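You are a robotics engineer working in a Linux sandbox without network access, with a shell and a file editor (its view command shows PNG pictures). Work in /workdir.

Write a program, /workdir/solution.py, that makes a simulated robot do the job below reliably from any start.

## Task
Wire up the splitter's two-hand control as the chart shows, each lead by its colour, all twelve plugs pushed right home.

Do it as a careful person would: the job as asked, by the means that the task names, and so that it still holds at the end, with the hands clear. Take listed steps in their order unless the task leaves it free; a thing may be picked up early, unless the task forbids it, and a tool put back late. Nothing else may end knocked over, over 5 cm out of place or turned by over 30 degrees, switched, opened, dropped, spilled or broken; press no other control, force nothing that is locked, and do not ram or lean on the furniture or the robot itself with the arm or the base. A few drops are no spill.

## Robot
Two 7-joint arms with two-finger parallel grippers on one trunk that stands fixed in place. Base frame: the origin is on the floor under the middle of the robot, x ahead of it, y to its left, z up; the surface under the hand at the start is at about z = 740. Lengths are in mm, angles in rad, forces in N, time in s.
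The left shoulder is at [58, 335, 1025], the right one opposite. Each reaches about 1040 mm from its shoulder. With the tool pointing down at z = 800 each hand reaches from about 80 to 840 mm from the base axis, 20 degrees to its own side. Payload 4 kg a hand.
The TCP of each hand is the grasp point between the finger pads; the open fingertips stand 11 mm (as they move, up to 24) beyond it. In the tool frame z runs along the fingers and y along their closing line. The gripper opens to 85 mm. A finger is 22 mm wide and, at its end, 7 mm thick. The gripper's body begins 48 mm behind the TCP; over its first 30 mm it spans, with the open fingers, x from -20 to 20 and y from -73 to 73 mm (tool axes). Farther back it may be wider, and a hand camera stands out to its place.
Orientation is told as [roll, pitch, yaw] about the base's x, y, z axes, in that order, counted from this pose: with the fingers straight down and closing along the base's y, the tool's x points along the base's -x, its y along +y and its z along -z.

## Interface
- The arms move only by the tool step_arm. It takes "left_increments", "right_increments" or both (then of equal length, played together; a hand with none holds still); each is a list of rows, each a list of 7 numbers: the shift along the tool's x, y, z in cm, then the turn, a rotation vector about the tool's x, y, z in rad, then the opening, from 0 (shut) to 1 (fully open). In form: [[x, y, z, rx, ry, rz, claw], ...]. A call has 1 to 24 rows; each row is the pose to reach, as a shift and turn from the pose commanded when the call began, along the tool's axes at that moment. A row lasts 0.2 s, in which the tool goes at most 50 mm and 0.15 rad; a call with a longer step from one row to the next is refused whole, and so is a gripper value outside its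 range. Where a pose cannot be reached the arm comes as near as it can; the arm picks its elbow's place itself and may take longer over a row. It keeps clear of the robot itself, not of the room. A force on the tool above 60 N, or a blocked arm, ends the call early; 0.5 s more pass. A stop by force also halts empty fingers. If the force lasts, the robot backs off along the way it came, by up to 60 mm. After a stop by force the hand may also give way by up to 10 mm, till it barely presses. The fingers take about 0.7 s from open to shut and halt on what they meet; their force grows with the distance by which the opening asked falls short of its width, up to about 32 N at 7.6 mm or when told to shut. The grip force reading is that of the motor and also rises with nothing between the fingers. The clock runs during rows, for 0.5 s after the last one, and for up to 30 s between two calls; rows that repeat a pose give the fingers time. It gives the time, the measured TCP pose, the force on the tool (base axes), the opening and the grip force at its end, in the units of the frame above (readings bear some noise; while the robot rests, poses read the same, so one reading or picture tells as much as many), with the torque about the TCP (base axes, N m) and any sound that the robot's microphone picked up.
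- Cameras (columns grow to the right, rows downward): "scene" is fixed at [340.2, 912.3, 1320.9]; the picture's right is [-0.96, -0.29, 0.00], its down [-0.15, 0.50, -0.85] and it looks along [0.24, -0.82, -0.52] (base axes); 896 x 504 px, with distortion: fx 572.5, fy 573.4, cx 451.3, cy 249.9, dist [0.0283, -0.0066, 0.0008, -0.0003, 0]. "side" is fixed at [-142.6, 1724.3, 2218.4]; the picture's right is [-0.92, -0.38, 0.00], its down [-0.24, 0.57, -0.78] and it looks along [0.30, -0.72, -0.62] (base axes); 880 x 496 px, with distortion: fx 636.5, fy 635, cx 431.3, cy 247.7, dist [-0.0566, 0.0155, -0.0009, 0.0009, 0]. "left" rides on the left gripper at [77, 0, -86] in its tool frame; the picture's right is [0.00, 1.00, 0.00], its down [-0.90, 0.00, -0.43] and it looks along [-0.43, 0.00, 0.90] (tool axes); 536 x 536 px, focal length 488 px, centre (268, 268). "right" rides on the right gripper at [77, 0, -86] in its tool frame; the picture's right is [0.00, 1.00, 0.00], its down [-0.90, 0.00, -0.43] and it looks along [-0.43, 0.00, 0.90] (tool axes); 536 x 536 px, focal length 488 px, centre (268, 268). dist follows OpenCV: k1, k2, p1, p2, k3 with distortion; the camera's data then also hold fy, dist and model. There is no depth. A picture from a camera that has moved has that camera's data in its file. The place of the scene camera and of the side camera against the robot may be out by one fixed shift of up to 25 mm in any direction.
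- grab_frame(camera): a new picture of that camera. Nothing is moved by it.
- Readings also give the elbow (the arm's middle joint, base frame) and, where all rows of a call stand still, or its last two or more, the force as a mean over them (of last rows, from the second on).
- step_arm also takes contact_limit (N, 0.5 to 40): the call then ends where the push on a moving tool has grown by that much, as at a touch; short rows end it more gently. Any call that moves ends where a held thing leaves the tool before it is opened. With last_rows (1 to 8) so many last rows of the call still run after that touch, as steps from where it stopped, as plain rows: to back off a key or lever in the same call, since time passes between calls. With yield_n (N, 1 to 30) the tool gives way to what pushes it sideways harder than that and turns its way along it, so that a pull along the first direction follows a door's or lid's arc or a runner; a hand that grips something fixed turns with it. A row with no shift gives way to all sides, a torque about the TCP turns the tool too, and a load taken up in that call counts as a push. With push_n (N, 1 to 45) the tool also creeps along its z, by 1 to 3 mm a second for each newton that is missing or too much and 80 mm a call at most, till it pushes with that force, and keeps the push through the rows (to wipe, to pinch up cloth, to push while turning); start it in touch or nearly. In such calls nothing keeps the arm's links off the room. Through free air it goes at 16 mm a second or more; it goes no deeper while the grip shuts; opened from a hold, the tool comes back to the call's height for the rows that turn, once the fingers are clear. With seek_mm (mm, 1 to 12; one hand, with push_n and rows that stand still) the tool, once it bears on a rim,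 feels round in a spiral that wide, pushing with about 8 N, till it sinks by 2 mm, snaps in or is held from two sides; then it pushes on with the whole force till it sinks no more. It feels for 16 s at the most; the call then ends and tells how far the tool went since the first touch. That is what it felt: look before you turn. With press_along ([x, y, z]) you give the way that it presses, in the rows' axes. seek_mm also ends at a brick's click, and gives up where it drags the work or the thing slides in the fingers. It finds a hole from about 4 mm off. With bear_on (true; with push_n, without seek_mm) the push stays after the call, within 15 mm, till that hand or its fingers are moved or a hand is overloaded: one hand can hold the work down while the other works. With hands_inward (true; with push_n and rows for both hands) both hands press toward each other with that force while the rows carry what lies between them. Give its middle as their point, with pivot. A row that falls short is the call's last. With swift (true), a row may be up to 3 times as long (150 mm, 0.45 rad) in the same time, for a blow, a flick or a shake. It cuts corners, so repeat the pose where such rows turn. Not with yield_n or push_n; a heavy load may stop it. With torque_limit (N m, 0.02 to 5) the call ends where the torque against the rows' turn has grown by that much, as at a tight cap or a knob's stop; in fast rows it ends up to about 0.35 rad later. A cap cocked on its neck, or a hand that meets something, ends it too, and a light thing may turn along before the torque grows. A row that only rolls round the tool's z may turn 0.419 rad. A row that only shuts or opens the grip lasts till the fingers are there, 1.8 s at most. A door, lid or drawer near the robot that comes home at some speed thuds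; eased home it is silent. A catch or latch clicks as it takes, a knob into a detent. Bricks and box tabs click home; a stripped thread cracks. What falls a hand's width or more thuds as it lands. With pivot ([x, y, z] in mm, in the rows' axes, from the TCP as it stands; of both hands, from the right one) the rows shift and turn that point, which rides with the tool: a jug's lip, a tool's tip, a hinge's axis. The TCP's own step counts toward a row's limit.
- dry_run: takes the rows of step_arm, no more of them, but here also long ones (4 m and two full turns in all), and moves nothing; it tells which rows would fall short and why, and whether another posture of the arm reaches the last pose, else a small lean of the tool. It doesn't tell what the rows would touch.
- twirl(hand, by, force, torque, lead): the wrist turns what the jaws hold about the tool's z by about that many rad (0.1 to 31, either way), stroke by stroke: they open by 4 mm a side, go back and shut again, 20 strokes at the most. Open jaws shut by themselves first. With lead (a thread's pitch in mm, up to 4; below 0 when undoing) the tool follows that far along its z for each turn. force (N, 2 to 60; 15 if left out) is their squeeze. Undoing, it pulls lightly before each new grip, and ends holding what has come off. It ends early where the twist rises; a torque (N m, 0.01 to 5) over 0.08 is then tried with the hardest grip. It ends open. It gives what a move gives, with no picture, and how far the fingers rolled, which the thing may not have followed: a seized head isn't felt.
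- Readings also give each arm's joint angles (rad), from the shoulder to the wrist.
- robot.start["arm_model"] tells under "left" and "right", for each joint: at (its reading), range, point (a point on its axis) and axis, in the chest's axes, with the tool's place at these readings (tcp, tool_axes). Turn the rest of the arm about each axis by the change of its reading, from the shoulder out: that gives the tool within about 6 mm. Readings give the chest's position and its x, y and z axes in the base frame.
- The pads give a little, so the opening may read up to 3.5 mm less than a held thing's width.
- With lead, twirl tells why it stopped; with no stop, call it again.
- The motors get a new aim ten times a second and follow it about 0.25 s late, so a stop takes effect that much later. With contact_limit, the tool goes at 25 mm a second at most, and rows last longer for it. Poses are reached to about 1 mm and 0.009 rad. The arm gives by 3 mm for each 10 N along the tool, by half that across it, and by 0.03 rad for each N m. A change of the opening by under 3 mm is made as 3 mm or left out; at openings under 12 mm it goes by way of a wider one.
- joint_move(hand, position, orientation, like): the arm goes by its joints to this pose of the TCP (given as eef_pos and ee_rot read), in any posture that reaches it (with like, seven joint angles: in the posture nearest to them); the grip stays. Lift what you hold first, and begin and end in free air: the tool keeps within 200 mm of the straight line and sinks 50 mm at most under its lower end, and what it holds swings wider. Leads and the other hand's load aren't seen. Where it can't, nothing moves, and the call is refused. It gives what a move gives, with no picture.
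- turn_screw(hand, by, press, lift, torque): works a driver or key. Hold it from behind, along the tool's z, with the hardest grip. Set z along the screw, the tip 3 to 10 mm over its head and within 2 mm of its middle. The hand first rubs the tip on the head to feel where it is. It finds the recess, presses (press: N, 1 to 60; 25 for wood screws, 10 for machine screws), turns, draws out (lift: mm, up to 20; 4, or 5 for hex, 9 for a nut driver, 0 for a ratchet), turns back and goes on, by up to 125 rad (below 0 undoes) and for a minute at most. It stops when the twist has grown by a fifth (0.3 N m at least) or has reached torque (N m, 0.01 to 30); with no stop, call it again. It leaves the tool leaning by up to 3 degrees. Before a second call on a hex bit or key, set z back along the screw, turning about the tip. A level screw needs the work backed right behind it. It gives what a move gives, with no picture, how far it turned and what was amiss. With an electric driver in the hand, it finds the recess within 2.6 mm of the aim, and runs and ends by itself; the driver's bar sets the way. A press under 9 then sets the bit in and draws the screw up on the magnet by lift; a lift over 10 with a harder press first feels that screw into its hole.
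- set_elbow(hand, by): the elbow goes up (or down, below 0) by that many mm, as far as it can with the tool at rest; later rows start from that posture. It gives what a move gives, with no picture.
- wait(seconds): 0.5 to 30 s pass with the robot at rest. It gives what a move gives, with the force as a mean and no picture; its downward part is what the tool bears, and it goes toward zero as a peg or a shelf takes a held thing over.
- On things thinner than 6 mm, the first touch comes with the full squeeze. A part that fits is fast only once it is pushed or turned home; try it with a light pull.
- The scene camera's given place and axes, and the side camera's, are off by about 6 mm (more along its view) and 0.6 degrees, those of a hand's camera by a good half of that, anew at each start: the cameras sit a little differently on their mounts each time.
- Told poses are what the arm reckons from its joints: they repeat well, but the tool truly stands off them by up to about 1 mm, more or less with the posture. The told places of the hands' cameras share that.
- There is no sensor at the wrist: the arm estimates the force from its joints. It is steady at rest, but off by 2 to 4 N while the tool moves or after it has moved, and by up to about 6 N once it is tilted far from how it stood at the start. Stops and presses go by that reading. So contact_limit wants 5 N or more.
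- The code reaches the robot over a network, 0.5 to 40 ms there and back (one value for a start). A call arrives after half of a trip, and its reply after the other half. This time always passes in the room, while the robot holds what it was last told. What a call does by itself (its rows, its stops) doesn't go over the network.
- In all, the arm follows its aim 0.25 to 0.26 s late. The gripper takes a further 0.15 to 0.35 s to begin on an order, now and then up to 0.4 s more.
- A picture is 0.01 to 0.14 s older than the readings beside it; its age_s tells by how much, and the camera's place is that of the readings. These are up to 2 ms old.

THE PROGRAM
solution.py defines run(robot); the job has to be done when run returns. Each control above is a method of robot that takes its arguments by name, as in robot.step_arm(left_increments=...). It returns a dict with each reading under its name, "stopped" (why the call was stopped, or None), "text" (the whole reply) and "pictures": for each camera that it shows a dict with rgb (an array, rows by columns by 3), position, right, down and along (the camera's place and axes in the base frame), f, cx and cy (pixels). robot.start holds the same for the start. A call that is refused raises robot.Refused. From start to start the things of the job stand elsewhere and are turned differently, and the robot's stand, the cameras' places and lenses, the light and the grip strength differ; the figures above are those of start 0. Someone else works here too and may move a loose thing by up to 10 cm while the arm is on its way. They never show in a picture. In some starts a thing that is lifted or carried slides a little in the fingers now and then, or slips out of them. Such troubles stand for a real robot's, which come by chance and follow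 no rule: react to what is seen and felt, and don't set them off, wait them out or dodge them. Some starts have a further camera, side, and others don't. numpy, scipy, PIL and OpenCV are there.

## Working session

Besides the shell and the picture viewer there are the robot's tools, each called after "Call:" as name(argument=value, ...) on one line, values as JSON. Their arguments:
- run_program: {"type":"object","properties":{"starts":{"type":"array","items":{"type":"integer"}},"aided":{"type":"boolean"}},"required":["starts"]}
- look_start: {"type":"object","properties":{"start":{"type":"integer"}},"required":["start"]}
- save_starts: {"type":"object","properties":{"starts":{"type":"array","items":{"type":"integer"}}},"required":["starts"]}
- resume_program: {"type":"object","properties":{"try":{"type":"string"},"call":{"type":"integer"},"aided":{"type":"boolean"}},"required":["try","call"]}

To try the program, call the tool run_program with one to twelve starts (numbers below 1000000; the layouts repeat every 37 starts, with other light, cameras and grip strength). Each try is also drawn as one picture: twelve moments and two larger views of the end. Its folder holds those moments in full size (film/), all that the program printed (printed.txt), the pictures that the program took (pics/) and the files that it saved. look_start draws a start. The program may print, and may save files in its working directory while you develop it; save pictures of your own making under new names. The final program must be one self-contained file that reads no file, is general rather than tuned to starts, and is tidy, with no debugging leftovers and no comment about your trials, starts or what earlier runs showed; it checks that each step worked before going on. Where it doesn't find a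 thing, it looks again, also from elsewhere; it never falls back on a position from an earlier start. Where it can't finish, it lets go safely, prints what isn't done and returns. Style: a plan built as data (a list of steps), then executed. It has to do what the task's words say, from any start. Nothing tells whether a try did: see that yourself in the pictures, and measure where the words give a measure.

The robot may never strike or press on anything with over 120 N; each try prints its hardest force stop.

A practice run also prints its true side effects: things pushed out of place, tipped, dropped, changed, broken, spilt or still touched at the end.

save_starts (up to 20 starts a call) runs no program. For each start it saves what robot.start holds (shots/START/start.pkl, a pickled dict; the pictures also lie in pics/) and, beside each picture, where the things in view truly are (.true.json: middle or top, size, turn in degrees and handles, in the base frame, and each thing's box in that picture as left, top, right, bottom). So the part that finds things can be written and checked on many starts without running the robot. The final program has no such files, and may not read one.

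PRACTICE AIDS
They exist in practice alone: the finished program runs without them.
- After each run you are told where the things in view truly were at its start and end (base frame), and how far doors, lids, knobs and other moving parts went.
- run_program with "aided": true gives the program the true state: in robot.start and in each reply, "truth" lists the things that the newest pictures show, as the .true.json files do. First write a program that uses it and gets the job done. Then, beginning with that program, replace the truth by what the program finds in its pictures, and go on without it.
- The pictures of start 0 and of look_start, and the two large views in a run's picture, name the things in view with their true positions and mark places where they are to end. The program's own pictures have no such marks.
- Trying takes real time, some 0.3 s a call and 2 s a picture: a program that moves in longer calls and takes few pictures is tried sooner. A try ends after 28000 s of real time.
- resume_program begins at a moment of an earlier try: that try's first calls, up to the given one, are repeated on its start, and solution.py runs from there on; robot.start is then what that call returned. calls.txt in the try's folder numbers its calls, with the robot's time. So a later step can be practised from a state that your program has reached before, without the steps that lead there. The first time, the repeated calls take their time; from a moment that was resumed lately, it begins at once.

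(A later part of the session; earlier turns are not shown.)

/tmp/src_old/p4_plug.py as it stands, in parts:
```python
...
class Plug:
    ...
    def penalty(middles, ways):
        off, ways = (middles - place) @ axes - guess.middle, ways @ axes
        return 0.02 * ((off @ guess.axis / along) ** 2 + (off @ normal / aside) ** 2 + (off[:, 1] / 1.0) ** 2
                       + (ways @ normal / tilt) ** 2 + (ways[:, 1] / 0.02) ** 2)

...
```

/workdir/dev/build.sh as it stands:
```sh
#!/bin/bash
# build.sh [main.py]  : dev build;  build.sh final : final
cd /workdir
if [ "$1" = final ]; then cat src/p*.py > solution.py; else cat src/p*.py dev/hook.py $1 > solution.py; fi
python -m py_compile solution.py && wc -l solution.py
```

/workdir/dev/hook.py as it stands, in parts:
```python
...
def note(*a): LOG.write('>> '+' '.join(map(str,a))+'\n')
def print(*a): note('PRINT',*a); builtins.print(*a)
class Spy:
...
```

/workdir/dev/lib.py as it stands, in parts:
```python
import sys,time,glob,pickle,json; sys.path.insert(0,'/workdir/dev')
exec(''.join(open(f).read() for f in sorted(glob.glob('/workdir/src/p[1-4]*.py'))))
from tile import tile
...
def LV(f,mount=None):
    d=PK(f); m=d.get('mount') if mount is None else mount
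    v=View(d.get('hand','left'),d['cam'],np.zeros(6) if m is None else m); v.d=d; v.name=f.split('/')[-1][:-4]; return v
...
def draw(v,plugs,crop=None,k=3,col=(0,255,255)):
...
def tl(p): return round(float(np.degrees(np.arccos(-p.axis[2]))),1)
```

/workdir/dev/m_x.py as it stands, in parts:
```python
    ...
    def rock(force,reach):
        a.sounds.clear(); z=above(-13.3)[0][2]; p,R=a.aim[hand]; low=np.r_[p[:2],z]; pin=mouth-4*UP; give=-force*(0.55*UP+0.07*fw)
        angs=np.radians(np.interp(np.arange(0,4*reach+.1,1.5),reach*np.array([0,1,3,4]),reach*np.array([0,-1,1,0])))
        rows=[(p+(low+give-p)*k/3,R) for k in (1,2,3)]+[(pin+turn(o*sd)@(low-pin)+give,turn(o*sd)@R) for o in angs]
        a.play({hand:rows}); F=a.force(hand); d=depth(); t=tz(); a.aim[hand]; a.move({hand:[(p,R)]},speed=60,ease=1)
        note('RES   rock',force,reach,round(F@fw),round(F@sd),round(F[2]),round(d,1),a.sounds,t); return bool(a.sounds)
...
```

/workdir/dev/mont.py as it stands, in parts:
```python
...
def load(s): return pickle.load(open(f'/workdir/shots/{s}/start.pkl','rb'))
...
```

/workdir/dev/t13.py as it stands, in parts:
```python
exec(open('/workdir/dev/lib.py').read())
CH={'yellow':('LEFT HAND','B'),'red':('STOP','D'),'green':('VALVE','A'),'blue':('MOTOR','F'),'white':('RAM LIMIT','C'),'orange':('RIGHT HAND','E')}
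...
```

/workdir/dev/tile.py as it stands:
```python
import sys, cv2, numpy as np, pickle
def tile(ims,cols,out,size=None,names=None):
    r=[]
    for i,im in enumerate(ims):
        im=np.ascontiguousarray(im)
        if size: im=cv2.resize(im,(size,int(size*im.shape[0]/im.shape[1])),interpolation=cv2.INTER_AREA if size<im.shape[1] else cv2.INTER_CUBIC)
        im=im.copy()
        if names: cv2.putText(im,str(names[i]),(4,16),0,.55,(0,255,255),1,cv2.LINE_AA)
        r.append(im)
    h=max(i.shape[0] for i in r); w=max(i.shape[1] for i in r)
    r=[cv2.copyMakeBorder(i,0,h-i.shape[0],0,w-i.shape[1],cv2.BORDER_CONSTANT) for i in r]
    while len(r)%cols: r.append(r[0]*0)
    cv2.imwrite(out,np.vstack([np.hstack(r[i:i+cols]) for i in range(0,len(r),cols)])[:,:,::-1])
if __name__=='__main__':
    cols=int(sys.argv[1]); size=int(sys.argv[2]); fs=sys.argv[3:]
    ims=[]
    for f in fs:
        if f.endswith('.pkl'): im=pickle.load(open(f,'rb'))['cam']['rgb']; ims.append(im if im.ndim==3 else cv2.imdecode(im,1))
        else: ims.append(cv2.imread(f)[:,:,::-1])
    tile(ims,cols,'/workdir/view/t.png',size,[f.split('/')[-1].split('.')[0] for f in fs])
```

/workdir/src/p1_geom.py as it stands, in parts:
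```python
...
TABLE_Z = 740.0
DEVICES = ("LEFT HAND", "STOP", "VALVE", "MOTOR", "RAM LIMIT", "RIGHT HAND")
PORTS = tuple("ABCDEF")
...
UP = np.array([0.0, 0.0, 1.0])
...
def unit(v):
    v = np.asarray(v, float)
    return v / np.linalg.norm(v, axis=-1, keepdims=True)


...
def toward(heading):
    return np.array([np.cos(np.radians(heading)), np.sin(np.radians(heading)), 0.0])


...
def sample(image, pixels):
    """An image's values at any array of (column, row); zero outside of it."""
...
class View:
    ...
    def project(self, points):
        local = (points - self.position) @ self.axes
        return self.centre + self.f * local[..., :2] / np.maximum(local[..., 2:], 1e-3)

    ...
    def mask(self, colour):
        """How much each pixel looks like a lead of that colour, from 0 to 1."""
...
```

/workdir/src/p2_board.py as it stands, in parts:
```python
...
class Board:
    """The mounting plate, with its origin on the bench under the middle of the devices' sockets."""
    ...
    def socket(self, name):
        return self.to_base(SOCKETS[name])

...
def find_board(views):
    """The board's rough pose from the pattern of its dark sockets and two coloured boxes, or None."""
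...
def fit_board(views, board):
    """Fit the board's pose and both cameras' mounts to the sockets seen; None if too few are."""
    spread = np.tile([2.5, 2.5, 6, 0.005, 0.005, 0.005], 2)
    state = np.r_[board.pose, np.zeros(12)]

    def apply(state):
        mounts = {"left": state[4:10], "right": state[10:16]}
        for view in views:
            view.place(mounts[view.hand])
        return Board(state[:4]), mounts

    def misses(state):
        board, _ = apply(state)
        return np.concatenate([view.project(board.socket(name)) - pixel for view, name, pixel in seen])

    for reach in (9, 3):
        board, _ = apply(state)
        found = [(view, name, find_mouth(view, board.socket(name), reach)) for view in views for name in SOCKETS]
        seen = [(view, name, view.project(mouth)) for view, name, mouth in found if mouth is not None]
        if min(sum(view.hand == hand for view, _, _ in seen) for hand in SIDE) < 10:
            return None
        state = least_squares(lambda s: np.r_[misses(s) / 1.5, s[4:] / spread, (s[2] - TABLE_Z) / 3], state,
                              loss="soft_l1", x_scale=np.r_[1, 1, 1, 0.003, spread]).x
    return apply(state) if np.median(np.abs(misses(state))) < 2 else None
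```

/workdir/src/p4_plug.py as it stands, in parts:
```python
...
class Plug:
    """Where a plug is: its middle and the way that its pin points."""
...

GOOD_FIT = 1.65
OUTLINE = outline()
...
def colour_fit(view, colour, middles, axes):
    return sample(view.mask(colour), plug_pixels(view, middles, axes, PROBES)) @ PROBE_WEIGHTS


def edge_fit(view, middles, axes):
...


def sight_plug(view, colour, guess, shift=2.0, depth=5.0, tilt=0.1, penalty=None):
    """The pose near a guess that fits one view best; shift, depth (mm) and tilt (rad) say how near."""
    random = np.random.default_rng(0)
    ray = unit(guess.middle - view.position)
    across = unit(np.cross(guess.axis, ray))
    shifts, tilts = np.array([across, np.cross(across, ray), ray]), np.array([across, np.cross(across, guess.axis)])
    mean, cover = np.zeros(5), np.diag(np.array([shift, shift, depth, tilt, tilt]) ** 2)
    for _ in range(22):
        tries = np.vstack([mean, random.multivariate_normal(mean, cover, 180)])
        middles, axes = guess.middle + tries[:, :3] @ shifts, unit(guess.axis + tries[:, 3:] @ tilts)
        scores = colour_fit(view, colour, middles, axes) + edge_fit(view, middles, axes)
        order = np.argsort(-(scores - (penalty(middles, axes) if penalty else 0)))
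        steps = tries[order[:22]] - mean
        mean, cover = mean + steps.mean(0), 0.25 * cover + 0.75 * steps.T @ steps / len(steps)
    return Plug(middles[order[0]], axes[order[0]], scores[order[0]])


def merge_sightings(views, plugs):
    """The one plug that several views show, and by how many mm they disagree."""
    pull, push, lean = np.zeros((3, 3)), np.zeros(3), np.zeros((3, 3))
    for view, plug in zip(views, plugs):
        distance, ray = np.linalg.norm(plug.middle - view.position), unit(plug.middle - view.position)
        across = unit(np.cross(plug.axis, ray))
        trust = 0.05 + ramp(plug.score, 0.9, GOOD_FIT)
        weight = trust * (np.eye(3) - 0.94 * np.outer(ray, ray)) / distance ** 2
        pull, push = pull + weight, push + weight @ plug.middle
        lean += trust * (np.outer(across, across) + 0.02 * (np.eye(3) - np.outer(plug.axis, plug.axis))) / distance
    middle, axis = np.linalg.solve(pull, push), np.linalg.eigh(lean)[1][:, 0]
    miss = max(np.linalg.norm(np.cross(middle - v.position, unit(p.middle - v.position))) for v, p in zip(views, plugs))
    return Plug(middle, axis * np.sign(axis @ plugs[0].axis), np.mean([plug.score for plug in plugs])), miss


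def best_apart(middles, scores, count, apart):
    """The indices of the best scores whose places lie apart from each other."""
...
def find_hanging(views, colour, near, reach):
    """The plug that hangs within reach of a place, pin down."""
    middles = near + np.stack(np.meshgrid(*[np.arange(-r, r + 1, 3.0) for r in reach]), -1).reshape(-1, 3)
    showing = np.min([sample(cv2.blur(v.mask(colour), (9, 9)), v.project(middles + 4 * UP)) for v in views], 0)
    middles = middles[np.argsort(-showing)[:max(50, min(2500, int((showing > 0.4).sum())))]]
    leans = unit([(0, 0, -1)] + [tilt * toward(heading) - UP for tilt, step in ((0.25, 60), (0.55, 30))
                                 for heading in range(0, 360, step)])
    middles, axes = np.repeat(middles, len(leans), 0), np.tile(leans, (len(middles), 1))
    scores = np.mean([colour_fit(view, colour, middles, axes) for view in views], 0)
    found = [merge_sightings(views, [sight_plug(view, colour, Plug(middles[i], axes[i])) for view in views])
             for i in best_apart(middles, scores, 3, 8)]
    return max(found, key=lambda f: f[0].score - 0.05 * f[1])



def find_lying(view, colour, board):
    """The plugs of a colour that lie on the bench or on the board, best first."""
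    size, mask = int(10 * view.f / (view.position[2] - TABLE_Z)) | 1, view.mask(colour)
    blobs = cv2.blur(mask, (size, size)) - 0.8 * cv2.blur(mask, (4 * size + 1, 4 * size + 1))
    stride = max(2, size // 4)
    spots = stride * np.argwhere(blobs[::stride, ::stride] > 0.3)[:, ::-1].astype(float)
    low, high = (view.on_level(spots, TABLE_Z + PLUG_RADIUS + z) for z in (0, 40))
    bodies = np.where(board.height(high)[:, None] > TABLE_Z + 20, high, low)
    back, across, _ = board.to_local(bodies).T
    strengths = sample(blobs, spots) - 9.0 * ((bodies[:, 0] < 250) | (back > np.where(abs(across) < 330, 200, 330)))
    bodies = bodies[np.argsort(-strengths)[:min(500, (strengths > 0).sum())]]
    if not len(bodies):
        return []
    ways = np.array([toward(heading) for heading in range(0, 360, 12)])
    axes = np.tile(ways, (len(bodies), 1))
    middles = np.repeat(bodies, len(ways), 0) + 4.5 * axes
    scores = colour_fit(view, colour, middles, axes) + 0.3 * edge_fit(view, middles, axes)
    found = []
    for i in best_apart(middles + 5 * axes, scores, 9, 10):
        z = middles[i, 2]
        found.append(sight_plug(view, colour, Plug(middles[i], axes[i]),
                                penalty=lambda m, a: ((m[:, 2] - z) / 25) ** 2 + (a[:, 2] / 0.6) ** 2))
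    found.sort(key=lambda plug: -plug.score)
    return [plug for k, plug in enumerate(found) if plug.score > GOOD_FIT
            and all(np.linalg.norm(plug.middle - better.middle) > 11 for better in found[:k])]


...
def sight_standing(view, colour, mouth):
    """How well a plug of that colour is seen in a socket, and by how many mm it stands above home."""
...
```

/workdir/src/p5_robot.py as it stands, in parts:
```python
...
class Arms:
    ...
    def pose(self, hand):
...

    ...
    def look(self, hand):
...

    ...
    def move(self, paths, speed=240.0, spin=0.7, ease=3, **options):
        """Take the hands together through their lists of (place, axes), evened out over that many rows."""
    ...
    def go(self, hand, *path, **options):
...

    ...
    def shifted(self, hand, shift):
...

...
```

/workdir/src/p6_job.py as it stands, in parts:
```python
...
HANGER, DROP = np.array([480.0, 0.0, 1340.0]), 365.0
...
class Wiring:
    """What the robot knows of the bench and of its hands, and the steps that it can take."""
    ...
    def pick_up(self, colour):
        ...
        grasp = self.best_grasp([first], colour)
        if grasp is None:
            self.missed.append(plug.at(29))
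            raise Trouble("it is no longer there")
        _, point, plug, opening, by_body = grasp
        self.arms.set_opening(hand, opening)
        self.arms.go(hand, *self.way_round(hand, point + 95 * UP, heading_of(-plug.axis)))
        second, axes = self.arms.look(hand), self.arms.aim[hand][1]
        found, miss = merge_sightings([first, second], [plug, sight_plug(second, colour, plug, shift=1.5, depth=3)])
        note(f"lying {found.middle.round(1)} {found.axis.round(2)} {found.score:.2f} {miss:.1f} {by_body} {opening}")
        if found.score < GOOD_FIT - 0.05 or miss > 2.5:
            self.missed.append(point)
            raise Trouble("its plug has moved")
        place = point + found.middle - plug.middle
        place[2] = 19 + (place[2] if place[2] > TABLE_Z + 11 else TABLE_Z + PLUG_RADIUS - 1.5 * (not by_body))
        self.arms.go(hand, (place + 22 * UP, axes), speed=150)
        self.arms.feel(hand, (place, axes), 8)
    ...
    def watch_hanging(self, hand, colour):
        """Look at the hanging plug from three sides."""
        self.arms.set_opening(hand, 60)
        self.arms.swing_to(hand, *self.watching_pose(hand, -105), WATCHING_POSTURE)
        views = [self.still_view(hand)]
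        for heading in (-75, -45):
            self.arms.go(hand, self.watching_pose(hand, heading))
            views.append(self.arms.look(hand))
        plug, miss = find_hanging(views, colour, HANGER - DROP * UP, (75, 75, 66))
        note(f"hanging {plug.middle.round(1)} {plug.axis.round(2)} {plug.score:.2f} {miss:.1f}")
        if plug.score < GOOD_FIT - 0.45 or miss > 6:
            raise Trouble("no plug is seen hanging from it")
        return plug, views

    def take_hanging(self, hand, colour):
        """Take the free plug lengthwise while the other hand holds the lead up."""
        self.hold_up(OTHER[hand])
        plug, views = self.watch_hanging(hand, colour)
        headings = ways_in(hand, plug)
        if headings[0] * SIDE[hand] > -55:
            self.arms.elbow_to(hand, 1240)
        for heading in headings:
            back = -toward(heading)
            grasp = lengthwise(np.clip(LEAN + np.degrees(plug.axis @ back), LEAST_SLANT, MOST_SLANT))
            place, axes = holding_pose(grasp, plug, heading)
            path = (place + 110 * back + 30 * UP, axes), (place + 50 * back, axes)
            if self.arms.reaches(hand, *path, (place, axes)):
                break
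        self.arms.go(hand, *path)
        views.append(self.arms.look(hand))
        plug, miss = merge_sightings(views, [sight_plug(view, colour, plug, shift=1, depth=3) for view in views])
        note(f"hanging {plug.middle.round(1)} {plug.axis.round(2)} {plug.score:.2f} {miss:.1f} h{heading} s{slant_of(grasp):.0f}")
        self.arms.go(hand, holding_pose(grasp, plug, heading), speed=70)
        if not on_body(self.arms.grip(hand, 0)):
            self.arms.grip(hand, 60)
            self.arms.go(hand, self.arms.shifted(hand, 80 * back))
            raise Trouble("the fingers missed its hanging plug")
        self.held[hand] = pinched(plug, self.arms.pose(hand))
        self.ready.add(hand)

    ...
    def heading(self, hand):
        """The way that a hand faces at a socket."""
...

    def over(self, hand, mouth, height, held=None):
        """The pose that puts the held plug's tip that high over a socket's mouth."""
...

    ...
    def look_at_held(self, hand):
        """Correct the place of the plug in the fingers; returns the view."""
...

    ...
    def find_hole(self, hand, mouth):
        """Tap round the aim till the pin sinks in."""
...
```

View /workdir/view/t.png

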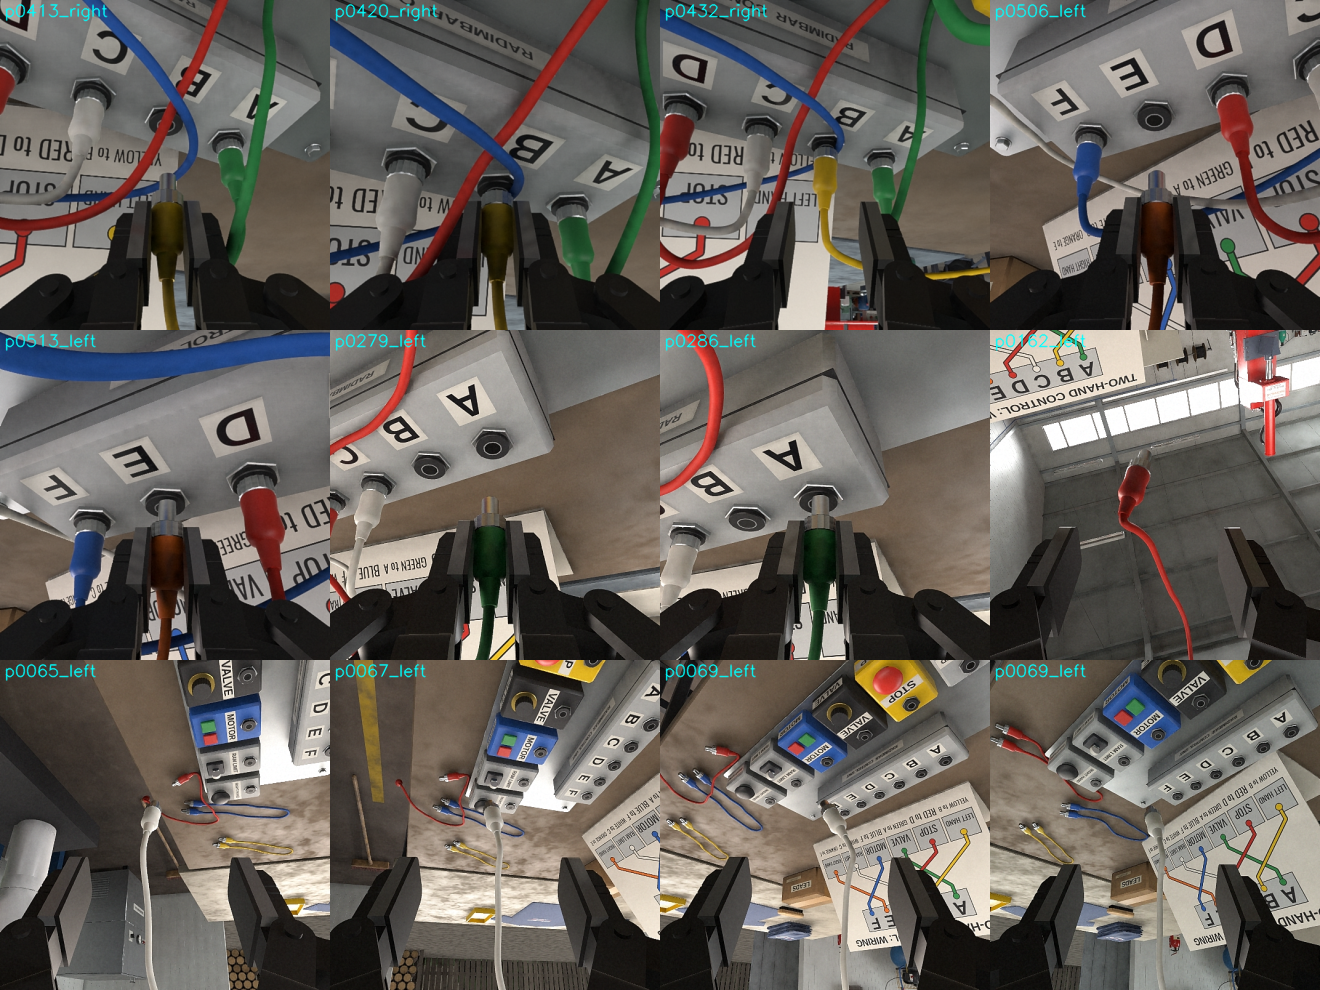

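```bash
cd /workdir; cat > dev/t14.py <<'EOF'
src=''.join(open(f).read() for f in sorted(__import__('glob').glob('/workdir/src/p[1-4]*.py')))
exec(open('/workdir/dev/lib.py').read())
CH={'yellow':('LEFT HAND','B'),'red':('STOP','D'),'green':('VALVE','A'),'blue':('MOTOR','F'),'white':('RAM LIMIT','C'),'orange':('RIGHT HAND','E')}
for run in sys.argv[1:]:
    fs=sorted(glob.glob(run+'/p*.pkl')); ds=[pickle.load(open(f,'rb')) for f in fs]
    for sig in (3,0.3):
        exec(src.replace('(s[2] - TABLE_Z) / 3',f'(s[2] - TABLE_Z) / {sig}'))
        vs=[LV(f,np.zeros(6)) for f in fs[:6]]; b,M=fit_board(vs,find_board(vs[:2]))
        hs={'left':[],'right':[]}; he=[]
        for i,d in enumerate(ds):
            if d['tag']=='plug_in/let_go' and d['colour'] in CH and d['colour']!='white':
                v=LV(fs[i],M[d['hand']]); hs[d['hand']].append(max(sight_standing(v,d['colour'],b.socket(s)) for s in CH[d['colour']])[1])
            if d['tag']=='take_hanging' and d['colour'] in('red','orange'):
                ws=[LV(f,M[d['hand']]) for f in fs[i-3:i+1]]; c=d['colour']; T=min((t for t in d['truth'] if t['name']==c+' plug'),key=lambda t:t['centre'][2])
                p,m=find_hanging(ws[:3],c,np.array(T['centre']),(6,6,6)); q,m2=merge_sightings(ws,[sight_plug(v,c,p,shift=1,depth=3) for v in ws]); he.append(q.middle-T['centre'])
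        print(run[-7:],sig,b.pose[:3].round(1),[np.r_[M[h][:3],M[h][3:]*1000].round().astype(int).tolist() for h in M],'stand',[np.median(hs[h]) for h in hs],'hang',np.mean(he,0).round(1))
EOF
python dev/t14.py runs/019_start* runs/018_start8 | sed 's/np.float64//g; s/, /,/g; s/  */ /g'
```

```text
start15 3 [582.9 -50.4 738.8] [[2,1,1,-4,4,1],[3,-1,-6,-1,2,0]] stand [(0.25),(0.75)] hang [ 0.3 -0.4 0.3]
start15 0.3 [582.8 -50.5 739.9] [[2,2,0,-3,4,1],[3,0,-7,-1,2,0]] stand [(0.0),(0.5)] hang [ 0.3 -0.4 1.2]
start18 3 [5.331e+02 3.000e-01 7.370e+02] [[2,-1,-7,5,1,1],[-2,-3,-3,4,-3,-1]] stand [(1.25),(1.25)] hang [ 0.3 -0.3 -1.1]
start18 0.3 [5.331e+02 4.000e-01 7.399e+02] [[2,1,-9,7,1,1],[-3,0,-5,7,-3,-1]] stand [(1.0),(1.0)] hang [ 0.4 -0.5 1.4]
start26 3 [ 5.829e+02 -4.000e-01 7.388e+02] [[-1,-1,7,-2,0,2],[-3,2,-4,-1,0,-4]] stand [(0.5),(0.25)] hang [ 0.6 -0.7 -1. ]
start26 0.3 [ 5.829e+02 -5.000e-01 7.399e+02] [[-1,0,6,-1,0,2],[-3,3,-5,0,0,-4]] stand [(0.25),(0.0)] hang [ 0.7 -0.6 0. ]
start34 3 [531.7 -50.4 739.8] [[0,-1,0,-5,1,-3],[-1,-1,-1,1,2,-7]] stand [(0.0),(0.0)] hang [-0.3 -1.7 -0.6]
start34 0.3 [531.7 -50.4 740. ] [[0,-1,0,-5,1,-3],[-1,0,-1,2,2,-7]] stand [(0.0),(0.0)] hang [-0.3 -1.8 -0.4]
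_start8 3 [532.3 49.6 738.8] [[-1,-1,-8,-3,-5,-8],[0,1,1,-4,-1,-13]] stand [(1.0),(0.0)] hang [-0. -0.2 -0.9]
_start8 0.3 [532.4 49.6 739.9] [[-1,0,-9,-2,-5,-9],[0,2,0,-3,-1,-13]] stand [(0.75),(-0.25)] hang [ 0.1 -0.2 -0. ]
```

```bash
cd /workdir; sed -i 's|(s\[2\] - TABLE_Z) / 3\]|(s[2] - TABLE_Z) / 0.5]|' src/p2_board.py; cat > dev/t15.py <<'EOF'
exec(open('/workdir/dev/lib.py').read())
H=np.array([480,0,975.]); ims=[]
def joint(views,colour,guess,shift=2.5,tilt=.12):
    random=np.random.default_rng(0); across=unit(np.cross(guess.axis,[.3,1,.1])); tilts=np.array([across,np.cross(across,guess.axis)])
    mean,cover=np.zeros(5),np.diag(np.array([shift]*3+[tilt]*2)**2)
    for _ in range(22):
        tries=np.vstack([mean,random.multivariate_normal(mean,cover,180)])
        m,a=guess.middle+tries[:,:3],unit(guess.axis+tries[:,3:]@tilts)
        sc=np.mean([colour_fit(v,colour,m,a)+edge_fit(v,m,a) for v in views],0); o=np.argsort(-sc)
        st=tries[o[:22]]-mean; mean,cover=mean+st.mean(0),.25*cover+.75*st.T@st/len(st)
    return Plug(m[o[0]],a[o[0]],sc[o[0]])
def fh(views,colour,near,reach):
    middles = near + np.stack(np.meshgrid(*[np.arange(-r, r + 1, 3.0) for r in reach]), -1).reshape(-1, 3)
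    showing = np.min([sample(cv2.blur(v.mask(colour), (9, 9)), v.project(middles + 4 * UP)) for v in views], 0)
    middles = middles[np.argsort(-showing)[:max(50, min(2500, int((showing > 0.4).sum())))]]
    leans = unit([(0, 0, -1)] + [tilt * toward(heading) - UP for tilt, step in ((0.25, 60), (0.55, 30)) for heading in range(0, 360, step)])
    middles, axes = np.repeat(middles, len(leans), 0), np.tile(leans, (len(middles), 1))
    scores = np.mean([colour_fit(view, colour, middles, axes) for view in views], 0)
    top=np.argsort(-scores)[:4000]; middles,axes=middles[top],axes[top]
    scores=scores[top]+np.mean([edge_fit(view, middles, axes) for view in views], 0)
    return sorted([joint(views,colour,Plug(middles[i],axes[i])) for i in best_apart(middles,scores,5,6)],key=lambda p:-p.score)
for run in sys.argv[1:]:
    fs=sorted(glob.glob(run+'/p*.pkl')); ds=[pickle.load(open(f,'rb')) for f in fs]; last=None
    for i,d in enumerate(ds):
        if not(d['tag']==ds[i-1]['tag']=='take_hanging/watch_hanging' and d['colour']=='white'): continue
        vs=[LV(f) for f in fs[i-2:i+1]]; c=d['colour']
        T=min((t for t in d['truth'] if t['name']==c+' plug'),key=lambda t:t['centre'][2])
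        if last is not None and np.linalg.norm(last-T['centre'])<2: continue
        last=np.array(T['centre'])
        p,m=find_hanging(vs,c,H,(75,75,66)); t0=time.time(); qs=fh(vs,c,H,(75,75,66)); q=qs[0]; far=[x.score for x in qs if np.linalg.norm(x.middle-q.middle)>8]
        print(run[-2:],vs[2].name[:6],T['tilt'],'old',(p.middle-T['centre']).round(),tl(p),round(p.score,2),'new',(q.middle-T['centre']).round(),tl(q),round(q.score,2),np.round(far[:1],2),round(time.time()-t0,1))
        if q.score<1.5: ims+=[draw(v,[q],35,140) for v in vs]
tile(ims,9,'view/t.png',140)
EOF
python dev/t15.py runs/019_start* runs/018_start* | sed 's/  */ /g'
```

```text
15 p0048_ 7 old [-1. -3. 3.] 6.8 2.02 new [ 1. -0. 0.] 6.8 1.9 [] 0.7
15 p0069_ 28 old [ 51. -8. -65.] 30.9 1.17 new [-0. -0. 0.] 27.4 1.12 [0.91] 0.8
18 p0048_ 11 old [-1. -3. 1.] 10.2 2.06 new [-0. -1. -1.] 10.2 1.95 [] 0.7
18 p0069_ 28 old [4. 9. 4.] 35.6 1.31 new [ 5. 16. 9.] 21.1 1.04 [0.84] 0.8
18 p0139_ 30 old [ 6. 14. 9.] 26.9 1.29 new [ 5. 16. 10.] 24.4 0.99 [0.83] 0.8
18 p0185_ 27 old [ 59. 49. -33.] 11.2 1.07 new [ 1. 1. -1.] 26.4 1.09 [0.83] 0.8
18 p0248_ 25 old [-0. 3. -0.] 24.8 1.64 new [ 0. 1. -2.] 24.7 1.54 [] 0.8
18 p0746_ 33 old [-1. 1. -1.] 30.7 1.62 new [-1. -8. -7.] 29.9 1.34 [1.2] 0.8
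18 p0767_ 41 old [ 1. -2. -1.] 40.3 1.95 new [ 0. -1. -2.] 39.6 1.88 [] 0.7
26 p0050_ 3 old [ 0. -1. 1.] 3.4 1.8 new [ 1. 1. -1.] 2.8 1.73 [] 0.7
26 p0075_ 27 old [ 0. -1. -0.] 26.7 1.74 new [ 0. -2. -0.] 26.9 1.65 [0.9] 0.9
34 p0036_ 3 old [-1. -2. 3.] 2.1 2.01 new [-0. 1. 0.] 1.8 1.91 [] 0.7
34 p0057_ 27 old [-0. 1. 2.] 27.3 1.72 new [-1. -1. -1.] 26.8 1.56 [] 0.9
t1 p0038_ 22 old [-1. -3. 2.] 22.3 1.68 new [-1. 0. 1.] 21.2 1.53 [] 0.7
t1 p0071_ 23 old [-1. 2. 1.] 21.7 1.5 new [-0. 0. -0.] 21.7 1.33 [] 0.9
t2 p0042_ 17 old [ 2. 1. -2.] 17.1 1.75 new [ 2. 0. -1.] 16.9 1.67 [] 0.8
t2 p0063_ 25 old [0. 2. 2.] 25.2 1.62 new [ 1. -0. 0.] 25.3 1.39 [] 0.8
t5 p0044_ 5 old [-1. -2. 3.] 4.9 1.86 new [-1. 1. 0.] 4.5 1.73 [1.28] 0.8
t5 p0063_ 28 old [-1. -1. -0.] 24.5 1.53 new [-1. 0. 1.] 26.5 1.37 [1.] 0.8
t8 p0064_ 3 old [ 0. -1. 1.] 3.0 1.79 new [ 1. 1. -0.] 3.1 1.65 [] 0.8
t8 p0083_ 27 old [-2. 4. 2.] 26.5 1.65 new [-1. 0. -1.] 26.0 1.54 [] 0.8
```

View /workdir/view/t.png

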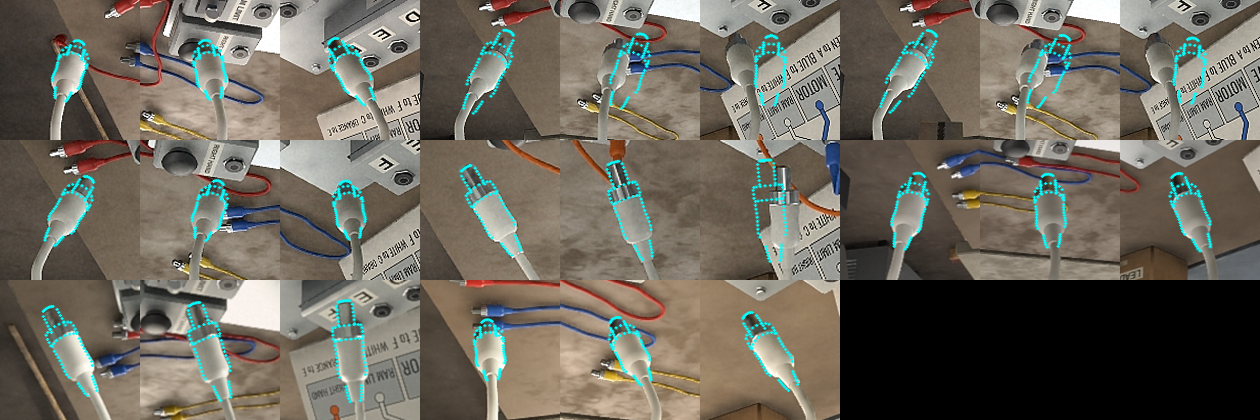

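```bash
cd /workdir; python - <<'EOF'
p=open('src/p4_plug.py').read()
def rep(a,b):
    global p
    assert p.count(a)==1,(a,p.count(a)); p=p.replace(a,b)
i=p.index("def sight_plug"); j=p.index("def merge_sightings")
p=p[:i]+'''def full_fit(views, colour, middles, axes):
    return np.mean([colour_fit(view, colour, middles, axes) + edge_fit(view, middles, axes) for view in views], 0)


def sight_plug(views, colour, guess, shift=2.0, depth=5.0, tilt=0.1, penalty=None):
    """The pose near a guess that fits the views best; shift, depth (mm) and tilt (rad) say how near."""
    random = np.random.default_rng(0)
    ray = unit(guess.middle - views[0].position)
    across = unit(np.cross(guess.axis, ray))
    shifts, tilts = np.array([across, np.cross(across, ray), ray]), np.array([across, np.cross(across, guess.axis)])
    mean, cover = np.zeros(5), np.diag(np.array([shift, shift, depth, tilt, tilt]) ** 2)
    for _ in range(22):
        tries = np.vstack([mean, random.multivariate_normal(mean, cover, 180)])
        middles, axes = guess.middle + tries[:, :3] @ shifts, unit(guess.axis + tries[:, 3:] @ tilts)
        scores = full_fit(views, colour, middles, axes)
        order = np.argsort(-(scores - (penalty(middles, axes) if penalty else 0)))
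        steps = tries[order[:22]] - mean
        mean, cover = mean + steps.mean(0), 0.25 * cover + 0.75 * steps.T @ steps / len(steps)
    return Plug(middles[order[0]], axes[order[0]], scores[order[0]])


def settle_depth(views, colour, view, plug):
    """Slide and tip a plug in the ways that one view cannot tell, till it fits all the views best."""
    ray = unit(plug.middle - view.position)
    depth, tilt = np.array(list(product(np.arange(-45, 46), np.arange(-0.6, 0.61, 0.1)))).T[..., None]
    middles, axes = plug.middle + depth * ray, unit(plug.axis + tilt * unit(ray - ray @ plug.axis * plug.axis))
    scores = full_fit(views, colour, middles, axes)
    return Plug(middles[scores.argmax()], axes[scores.argmax()], scores.max())


'''+p[j:]
rep("showing = np.min([","showing = np.median([")
rep("min(2500, int","min(4000, int")
i=p.index("    found = [merge_sightings(views"); j=p.index("def find_lying")
p=p[:i]+'''    guesses = [settle_depth(views, colour, view, sight_plug([view], colour, Plug(middles[i], axes[i])))
               for i in best_apart(middles, scores, 5, 10) for view in views]
    guesses.sort(key=lambda plug: -plug.score)
    return max((sight_plug(views, colour, guess, 1.5, 2.5) for guess in guesses[:3]), key=lambda plug: plug.score)


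'''+p[j:]
rep("found.append(sight_plug(view, colour,","found.append(sight_plug([view], colour,")
open('src/p4_plug.py','w').write(p)
p=open('src/p6_job.py').read()
rep("sight_plug(second, colour","sight_plug([second], colour")
rep('''        plug, miss = find_hanging(views, colour, HANGER - DROP * UP, (75, 75, 66))
        note(f"hanging {plug.middle.round(1)} {plug.axis.round(2)} {plug.score:.2f} {miss:.1f}")
        if plug.score < GOOD_FIT - 0.45 or miss > 6:''','''        plug = find_hanging(views, colour, HANGER - DROP * UP, (75, 75, 66))
        note(f"hanging {plug.middle.round(1)} {plug.axis.round(2)} {plug.score:.2f}")
        if plug.score < FAIR_FIT:''')
rep("        plug, miss = merge_sightings(views, [sight_plug(view, colour, plug, shift=1, depth=3) for view in views])\n","        plug = sight_plug(views, colour, plug, shift=1, depth=1.5, tilt=0.05)\n")
rep('{plug.score:.2f} {miss:.1f} h{','{plug.score:.2f} h{')
open('src/p6_job.py','w').write(p)
p=open('src/p4_plug.py').read()
rep("GOOD_FIT = 1.65","FAIR_FIT, GOOD_FIT = 0.95, 1.65")
open('src/p4_plug.py','w').write(p)
EOF
cat > dev/t15.py <<'EOF'
exec(open('/workdir/dev/lib.py').read())
H=np.array([480,0,975.]); ims=[]; E=[]
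for run in sys.argv[2:]:
    fs=sorted(glob.glob(run+'/p*.pkl')); ds=[pickle.load(open(f,'rb')) for f in fs]; last=None
    for i,d in enumerate(ds):
        if not(d['tag']==ds[i-1]['tag']=='take_hanging/watch_hanging' and d['colour'] in sys.argv[1]): continue
        vs=[LV(f) for f in fs[i-2:i+1]]; c=d['colour']
        T=min((t for t in d['truth'] if t['name']==c+' plug'),key=lambda t:t['centre'][2])
        if last is not None and np.linalg.norm(last-T['centre'])<2: continue
        last=np.array(T['centre']); t0=time.time()
        q=r=find_hanging(vs,c,H,(75,75,66))
        if ds[i+1]['tag']=='take_hanging': r=sight_plug(vs+[LV(fs[i+1])],c,q,1,1.5,.05)
        e=r.middle-T['centre']; E.append([*e,tl(r)-T['tilt'],q.score,time.time()-t0])
        if np.abs(e).max()>2.2 or q.score<1.25 or abs(E[-1][3])>3: print(run[-2:],vs[2].name[:6],c,T['tilt'],(q.middle-T['centre']).round(),e.round(),tl(r),round(q.score,2))
print(len(E),np.mean(E,0).round(2),np.std(E,0).round(2))
EOF
python dev/t15.py white runs/019_start* runs/018_start* | sed 's/  */ /g'; python dev/t15.py red,green,orange runs/019_start* runs/018_start8 | sed 's/  */ /g'
```

```text
15 p0069_ white 28 [ 47. -4. -57.] [ 47. -4. -57.] 27.4 0.91
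18 p0069_ white 28 [ 0. 1. -1.] [ 0. 1. -1.] 25.3 1.07
18 p0139_ white 30 [ 0. 1. -1.] [ 0. 1. -1.] 30.1 1.07
18 p0185_ white 27 [ 1. 1. -1.] [ 1. 1. -1.] 26.4 1.09
18 p0746_ white 33 [-1. -8. -7.] [-1. -7. -7.] 26.6 1.34
21 [ 2.24 -0.29 -3.85 -0.7 1.52 1.81] [10.14 2. 11.94 1.48 0.3 0.09]
31 [ 0.21 -0.08 -0.64 0.16 2.02 1.62] [0.75 0.91 0.75 0.76 0.08 0.09]
```

```bash
cd /workdir; grep -n "^#41[1-4] " runs/019_start34/log.txt | cut -c1-90; sed -n 408,416p runs/019_start34/calls.txt | cut -c1-100
cat > dev/mkx.py <<'EOF'
# mkx.py RUN PIC BODY : dev build that restores the job's state from a saved picture and runs BODY
import sys,pickle,glob,numpy as np,subprocess
run,n,body=sys.argv[1:4]; fs=sorted(glob.glob(f'runs/{run}/p*.pkl')); d=pickle.load(open([f for f in fs if int(f.split('/p')[-1][:4])<=int(n)][-1],'rb'))
M={}
for f in fs[10:]:
    e=pickle.load(open(f,'rb')); M[e['hand']]=list(map(float,e['mount']))
    if len(M)==2: break
H={h:v and [list(map(float,x)) for x in v] for h,v in d['held'].items()}
open('/tmp/m_x.py','w').write(f'''
def restore(robot):
    spy=Spy(robot); w=Wiring(spy); spy.job=w; a=w.arms; spy.colour={d['colour']!r}
    w.board=Board({list(map(float,d['board']))}); a.mounts={{h:np.array(m) for h,m in {M}.items()}}
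    w.chart={{'yellow':('LEFT HAND','B'),'red':('STOP','D'),'green':('VALVE','A'),'blue':('MOTOR','F'),'white':('RAM LIMIT','C'),'orange':('RIGHT HAND','E')}}
    w.seated={d['seated'] or set()}
    for h,v in {H}.items():
        if v: w.held[h]=Plug(*v); a.claw[h]=0.0; w.ready.add(h)
    return w,a
'''+open(body).read())
subprocess.run(['dev/build.sh','/tmp/m_x.py'])
EOF
cat > dev/x1.py <<'EOF'
def run(robot):
    w,a=restore(robot); hand='right'; mouth=w.board.socket('B'); h=w.heading(hand)
    w.look_at_held(hand)
    a.go(hand,w.over(hand,mouth,4),speed=60); a.look(hand)
    for r,z in ((7,3),(12,3),(12,-1)):
        p,R=w.over(hand,mouth,z); q=w.over(hand,mouth,3)[0]
        a.move({hand:[(q+r*toward(h),R)]+[(p+r*toward(h+k),R) for k in range(0,361,30)]+[(q+r*toward(h),R),(q,R)]},speed=30,ease=1); a.look(hand)
    a.go(hand,w.over(hand,mouth,35),speed=60); a.look(hand)
    a.go(hand,w.over(hand,mouth,4),speed=60)
    w.find_hole(hand,mouth); w.rock(hand,mouth,22,3); a.look(hand); w.rock(hand,mouth,22,3); a.look(hand)
EOF
python dev/mkx.py 019_start34 413 dev/x1.py
```

```text
488:#411 take_hanging/grip t=647/1018 r [493,-26,996] F[1,2,0] op14.7 j[-0.3,1.5,-1.9,1.2,
489:#412 plug_in t=650/1024 l [521,233,950] F[-1,2,-2] op14.7 j[-1.0,1.1,-1.8,2.1,-1.7,-0.
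490:#413 pic right plug_in/look_at_held [530,227,934]t2 [648,13,859]t1 lerr[1.2,0.8,-1.7]t
493:#414 plug_in t=652/1030 r [638,8,849] F[2,0,0] op14.7 j[-0.0,1.1,-1.2,1.5,-1.6,-1.0,-1
408 643.9 s step_arm
409 643.9 s grab_frame
410 645.8 s step_arm
411 647.2 s step_arm
412 650.5 s step_arm
413 650.6 s grab_frame
414 652.1 s step_arm
415 653.8 s step_arm
416 656.7 s step_arm
1207 solution.py
```

Call:
resume_program(try="019_start34", call=412, aided=true)

```text
start 34: the program ran to its end; ended at 675 s after 19 calls; force stops 0; side effects: hc yellow a is still touched; hc yellow b is still touched; hc green is still touched; hc red is still touched; picture: runs/020_start34/film.png
truly, at the start (base frame, mm): green lead middle [637.0, 233.0, 744.0]; green plug middle [540.0, 312.0, 747.0], turned -123.0 degrees; green plug middle [530.0, 301.0, 747.0], turned -120.0 degrees; yellow lead middle [557.0, -446.0, 744.0]; yellow plug middle [447.0, -511.0, 747.0], turned -53.0 degrees; yellow plug middle [468.0, -538.0, 747.0], turned -52.0 degrees; white lead middle [593.0, 230.0, 745.0]; white plug middle [464.0, 230.0, 747.0], turned -87.0 degrees; white plug middle [471.0, 204.0, 747.0], turned -82.0 degrees; red lead middle [638.0, -378.0, 743.0]; red plug middle [528.0, -314.0, 747.0], turned -114.0 degrees; red plug middle [515.0, -345.0, 747.0], turned -113.0 degrees; orange lead middle [536.0, 360.0, 743.0]; orange plug middle [429.0, 429.0, 747.0], turned -115.0 degrees; orange plug middle [414.0, 398.0, 747.0], turned -115.0 degrees; blue lead middle [541.0, -328.0, 745.0]
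truly, at the end (base frame, mm): green lead middle [566.0, 32.0, 808.0]; green plug middle [532.0, -11.0, 796.0], turned 30.0 degrees; green plug middle [649.0, 55.0, 812.0], turned -130.0 degrees; yellow lead middle [628.0, 151.0, 896.0]; yellow plug middle [530.0, 227.0, 935.0], turned -170.0 degrees; yellow plug middle [649.0, 13.0, 815.0], turned -16.0 degrees; white lead middle [643.0, -141.0, 820.0]; white plug middle [649.0, -29.0, 812.0], turned -164.0 degrees; white plug middle [532.0, -167.0, 796.0], turned -30.0 degrees; red lead middle [579.0, -7.0, 826.0]; red plug middle [649.0, -71.0, 812.0], turned -103.0 degrees; red plug middle [532.0, 67.0, 796.0], turned -176.0 degrees; orange lead middle [536.0, 360.0, 743.0]; orange plug middle [429.0, 429.0, 747.0], turned -115.0 degrees; orange plug middle [414.0, 398.0, 747.0], turned -115.0 degrees; blue lead middle [628.0, -59.0, 826.0]
```

```bash
cd /workdir; d=runs/020_start34; grep ">>" $d/log.txt; python dev/tile.py 4 330 $d/p*.pkl
```

```text
>> held [ 0.5   0.5  -0.05] 1.01
>> tap 0 0 5.0
>> rock 22 3 10.1 []
>> rock 22 3 10.4 []
```

View /workdir/view/t.png

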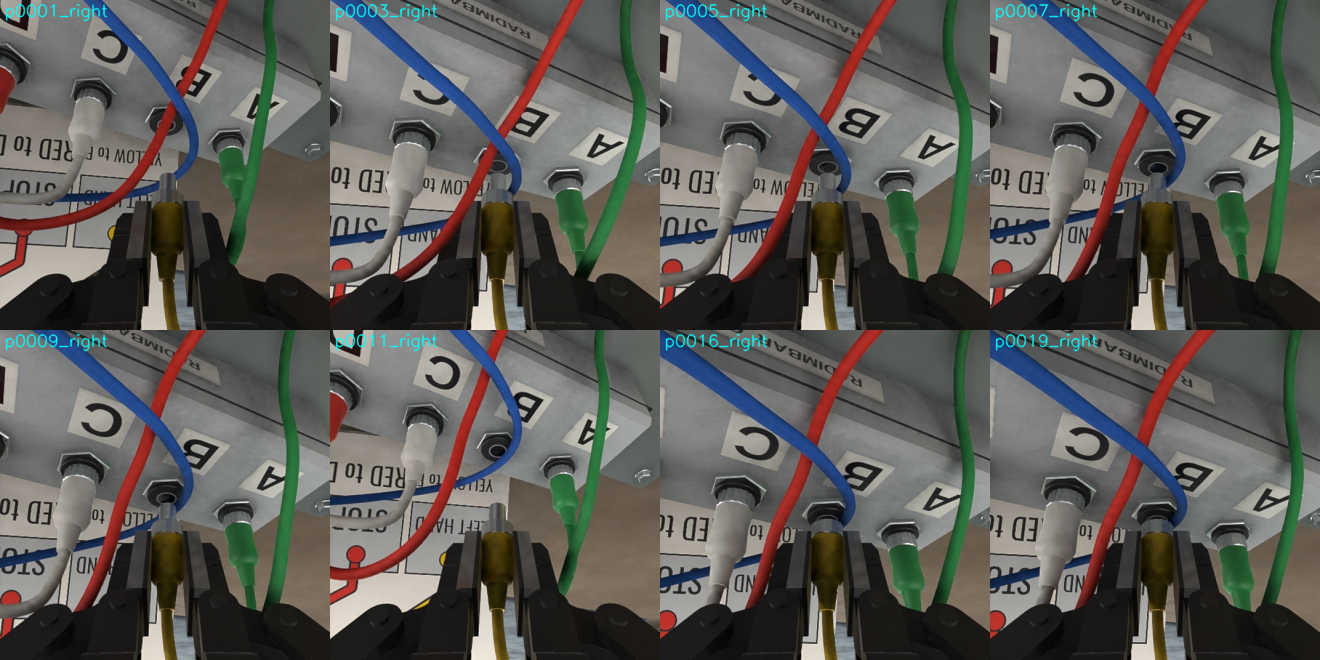

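```bash
cd /workdir; cat > dev/x1.py <<'EOF'
def run(robot):
    w,a=restore(robot); hand='right'; mouth=w.board.socket('B'); h=w.board.heading
    w.look_at_held(hand)
    a.go(hand,w.over(hand,mouth,4),speed=60)
    q,R=w.over(hand,mouth,2)
    for pts in ([(18,0),(18,14),(0,14),(-18,14),(-18,-14),(18,-14),(18,0)],[(35,0),(35,25),(20,14),(0,14)],[(35,0),(35,-25),(20,-14),(0,-14)],[(50,0),(50,30),(20,14),(0,14)]):
        a.move({hand:[(q+[x,y,0],R) for x,y in pts]+[(q,R)]},speed=60,ease=1); a.look(hand)
    a.go(hand,w.over(hand,mouth,35),speed=60); a.look(hand)
    a.go(hand,w.over(hand,mouth,4),speed=60)
    w.find_hole(hand,mouth); w.rock(hand,mouth,22,3); a.look(hand); w.rock(hand,mouth,22,3); a.look(hand); a.go(hand,a.shifted(hand,30*UP),speed=40); a.look(hand)
EOF
python dev/mkx.py 019_start34 413 dev/x1.py
```

```text
1207 solution.py
```

Call:
resume_program(try="019_start34", call=412, aided=true)

```text
start 34: the program ran to its end; ended at 679 s after 23 calls; force stops 0; side effects: hc yellow a is still touched; hc yellow b is still touched; picture: runs/021_start34/film.png
truly, at the start (base frame, mm): green lead middle [637.0, 233.0, 744.0]; green plug middle [540.0, 312.0, 747.0], turned -123.0 degrees; green plug middle [530.0, 301.0, 747.0], turned -120.0 degrees; yellow lead middle [557.0, -446.0, 744.0]; yellow plug middle [447.0, -511.0, 747.0], turned -53.0 degrees; yellow plug middle [468.0, -538.0, 747.0], turned -52.0 degrees; white lead middle [593.0, 230.0, 745.0]; white plug middle [464.0, 230.0, 747.0], turned -87.0 degrees; white plug middle [471.0, 204.0, 747.0], turned -82.0 degrees; red lead middle [638.0, -378.0, 743.0]; red plug middle [528.0, -314.0, 747.0], turned -114.0 degrees; red plug middle [515.0, -345.0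, 747.0], turned -113.0 degrees; orange lead middle [536.0, 360.0, 743.0]; orange plug middle [429.0, 429.0, 747.0], turned -115.0 degrees; orange plug middle [414.0, 398.0, 747.0], turned -115.0 degrees; blue lead middle [541.0, -328.0, 745.0]
truly, at the end (base frame, mm): green lead middle [567.0, 32.0, 810.0]; green plug middle [532.0, -11.0, 796.0], turned 30.0 degrees; green plug middle [649.0, 55.0, 812.0], turned -130.0 degrees; yellow lead middle [625.0, 152.0, 902.0]; yellow plug middle [530.0, 227.0, 935.0], turned -170.0 degrees; yellow plug middle [650.0, 13.0, 844.0], turned -16.0 degrees; white lead middle [642.0, -141.0, 819.0]; white plug middle [649.0, -29.0, 812.0], turned -164.0 degrees; white plug middle [532.0, -167.0, 796.0], turned -30.0 degrees; red lead middle [574.0, -13.0, 825.0]; red plug middle [649.0, -71.0, 812.0], turned -103.0 degrees; red plug middle [532.0, 67.0, 796.0], turned -176.0 degrees; orange lead middle [536.0, 360.0, 743.0]; orange plug middle [429.0, 429.0, 747.0], turned -115.0 degrees; orange plug middle [414.0, 398.0, 747.0], turned -115.0 degrees; blue lead middle [638.0, -60.0, 827.0]
```

```bash
cd /workdir; d=runs/021_start34; grep ">>" $d/log.txt; grep pic $d/log.txt | tail -3 | cut -c1-70; python dev/tile.py 4 300 $(ls $d/p*.pkl | tail -8)
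```

```text
>> held [ 0.5   0.5  -0.05] 1.01
>> tap 0 0 -0.3
>> tap 1.5 0 5.1
>> rock 22 3 10.4 []
>> rock 22 3 10.8 []
#18 pic right  [530,227,935]t2 [649,13,815]t1 lerr[0.9,0.6,-2.1]t-0 re
#21 pic right  [530,227,935]t2 [649,13,815]t1 lerr[0.9,0.6,-2.1]t-0 re
#23 pic right  [530,227,935]t2 [650,13,844]t1 lerr[0.9,0.5,-2.2]t-0 re
```

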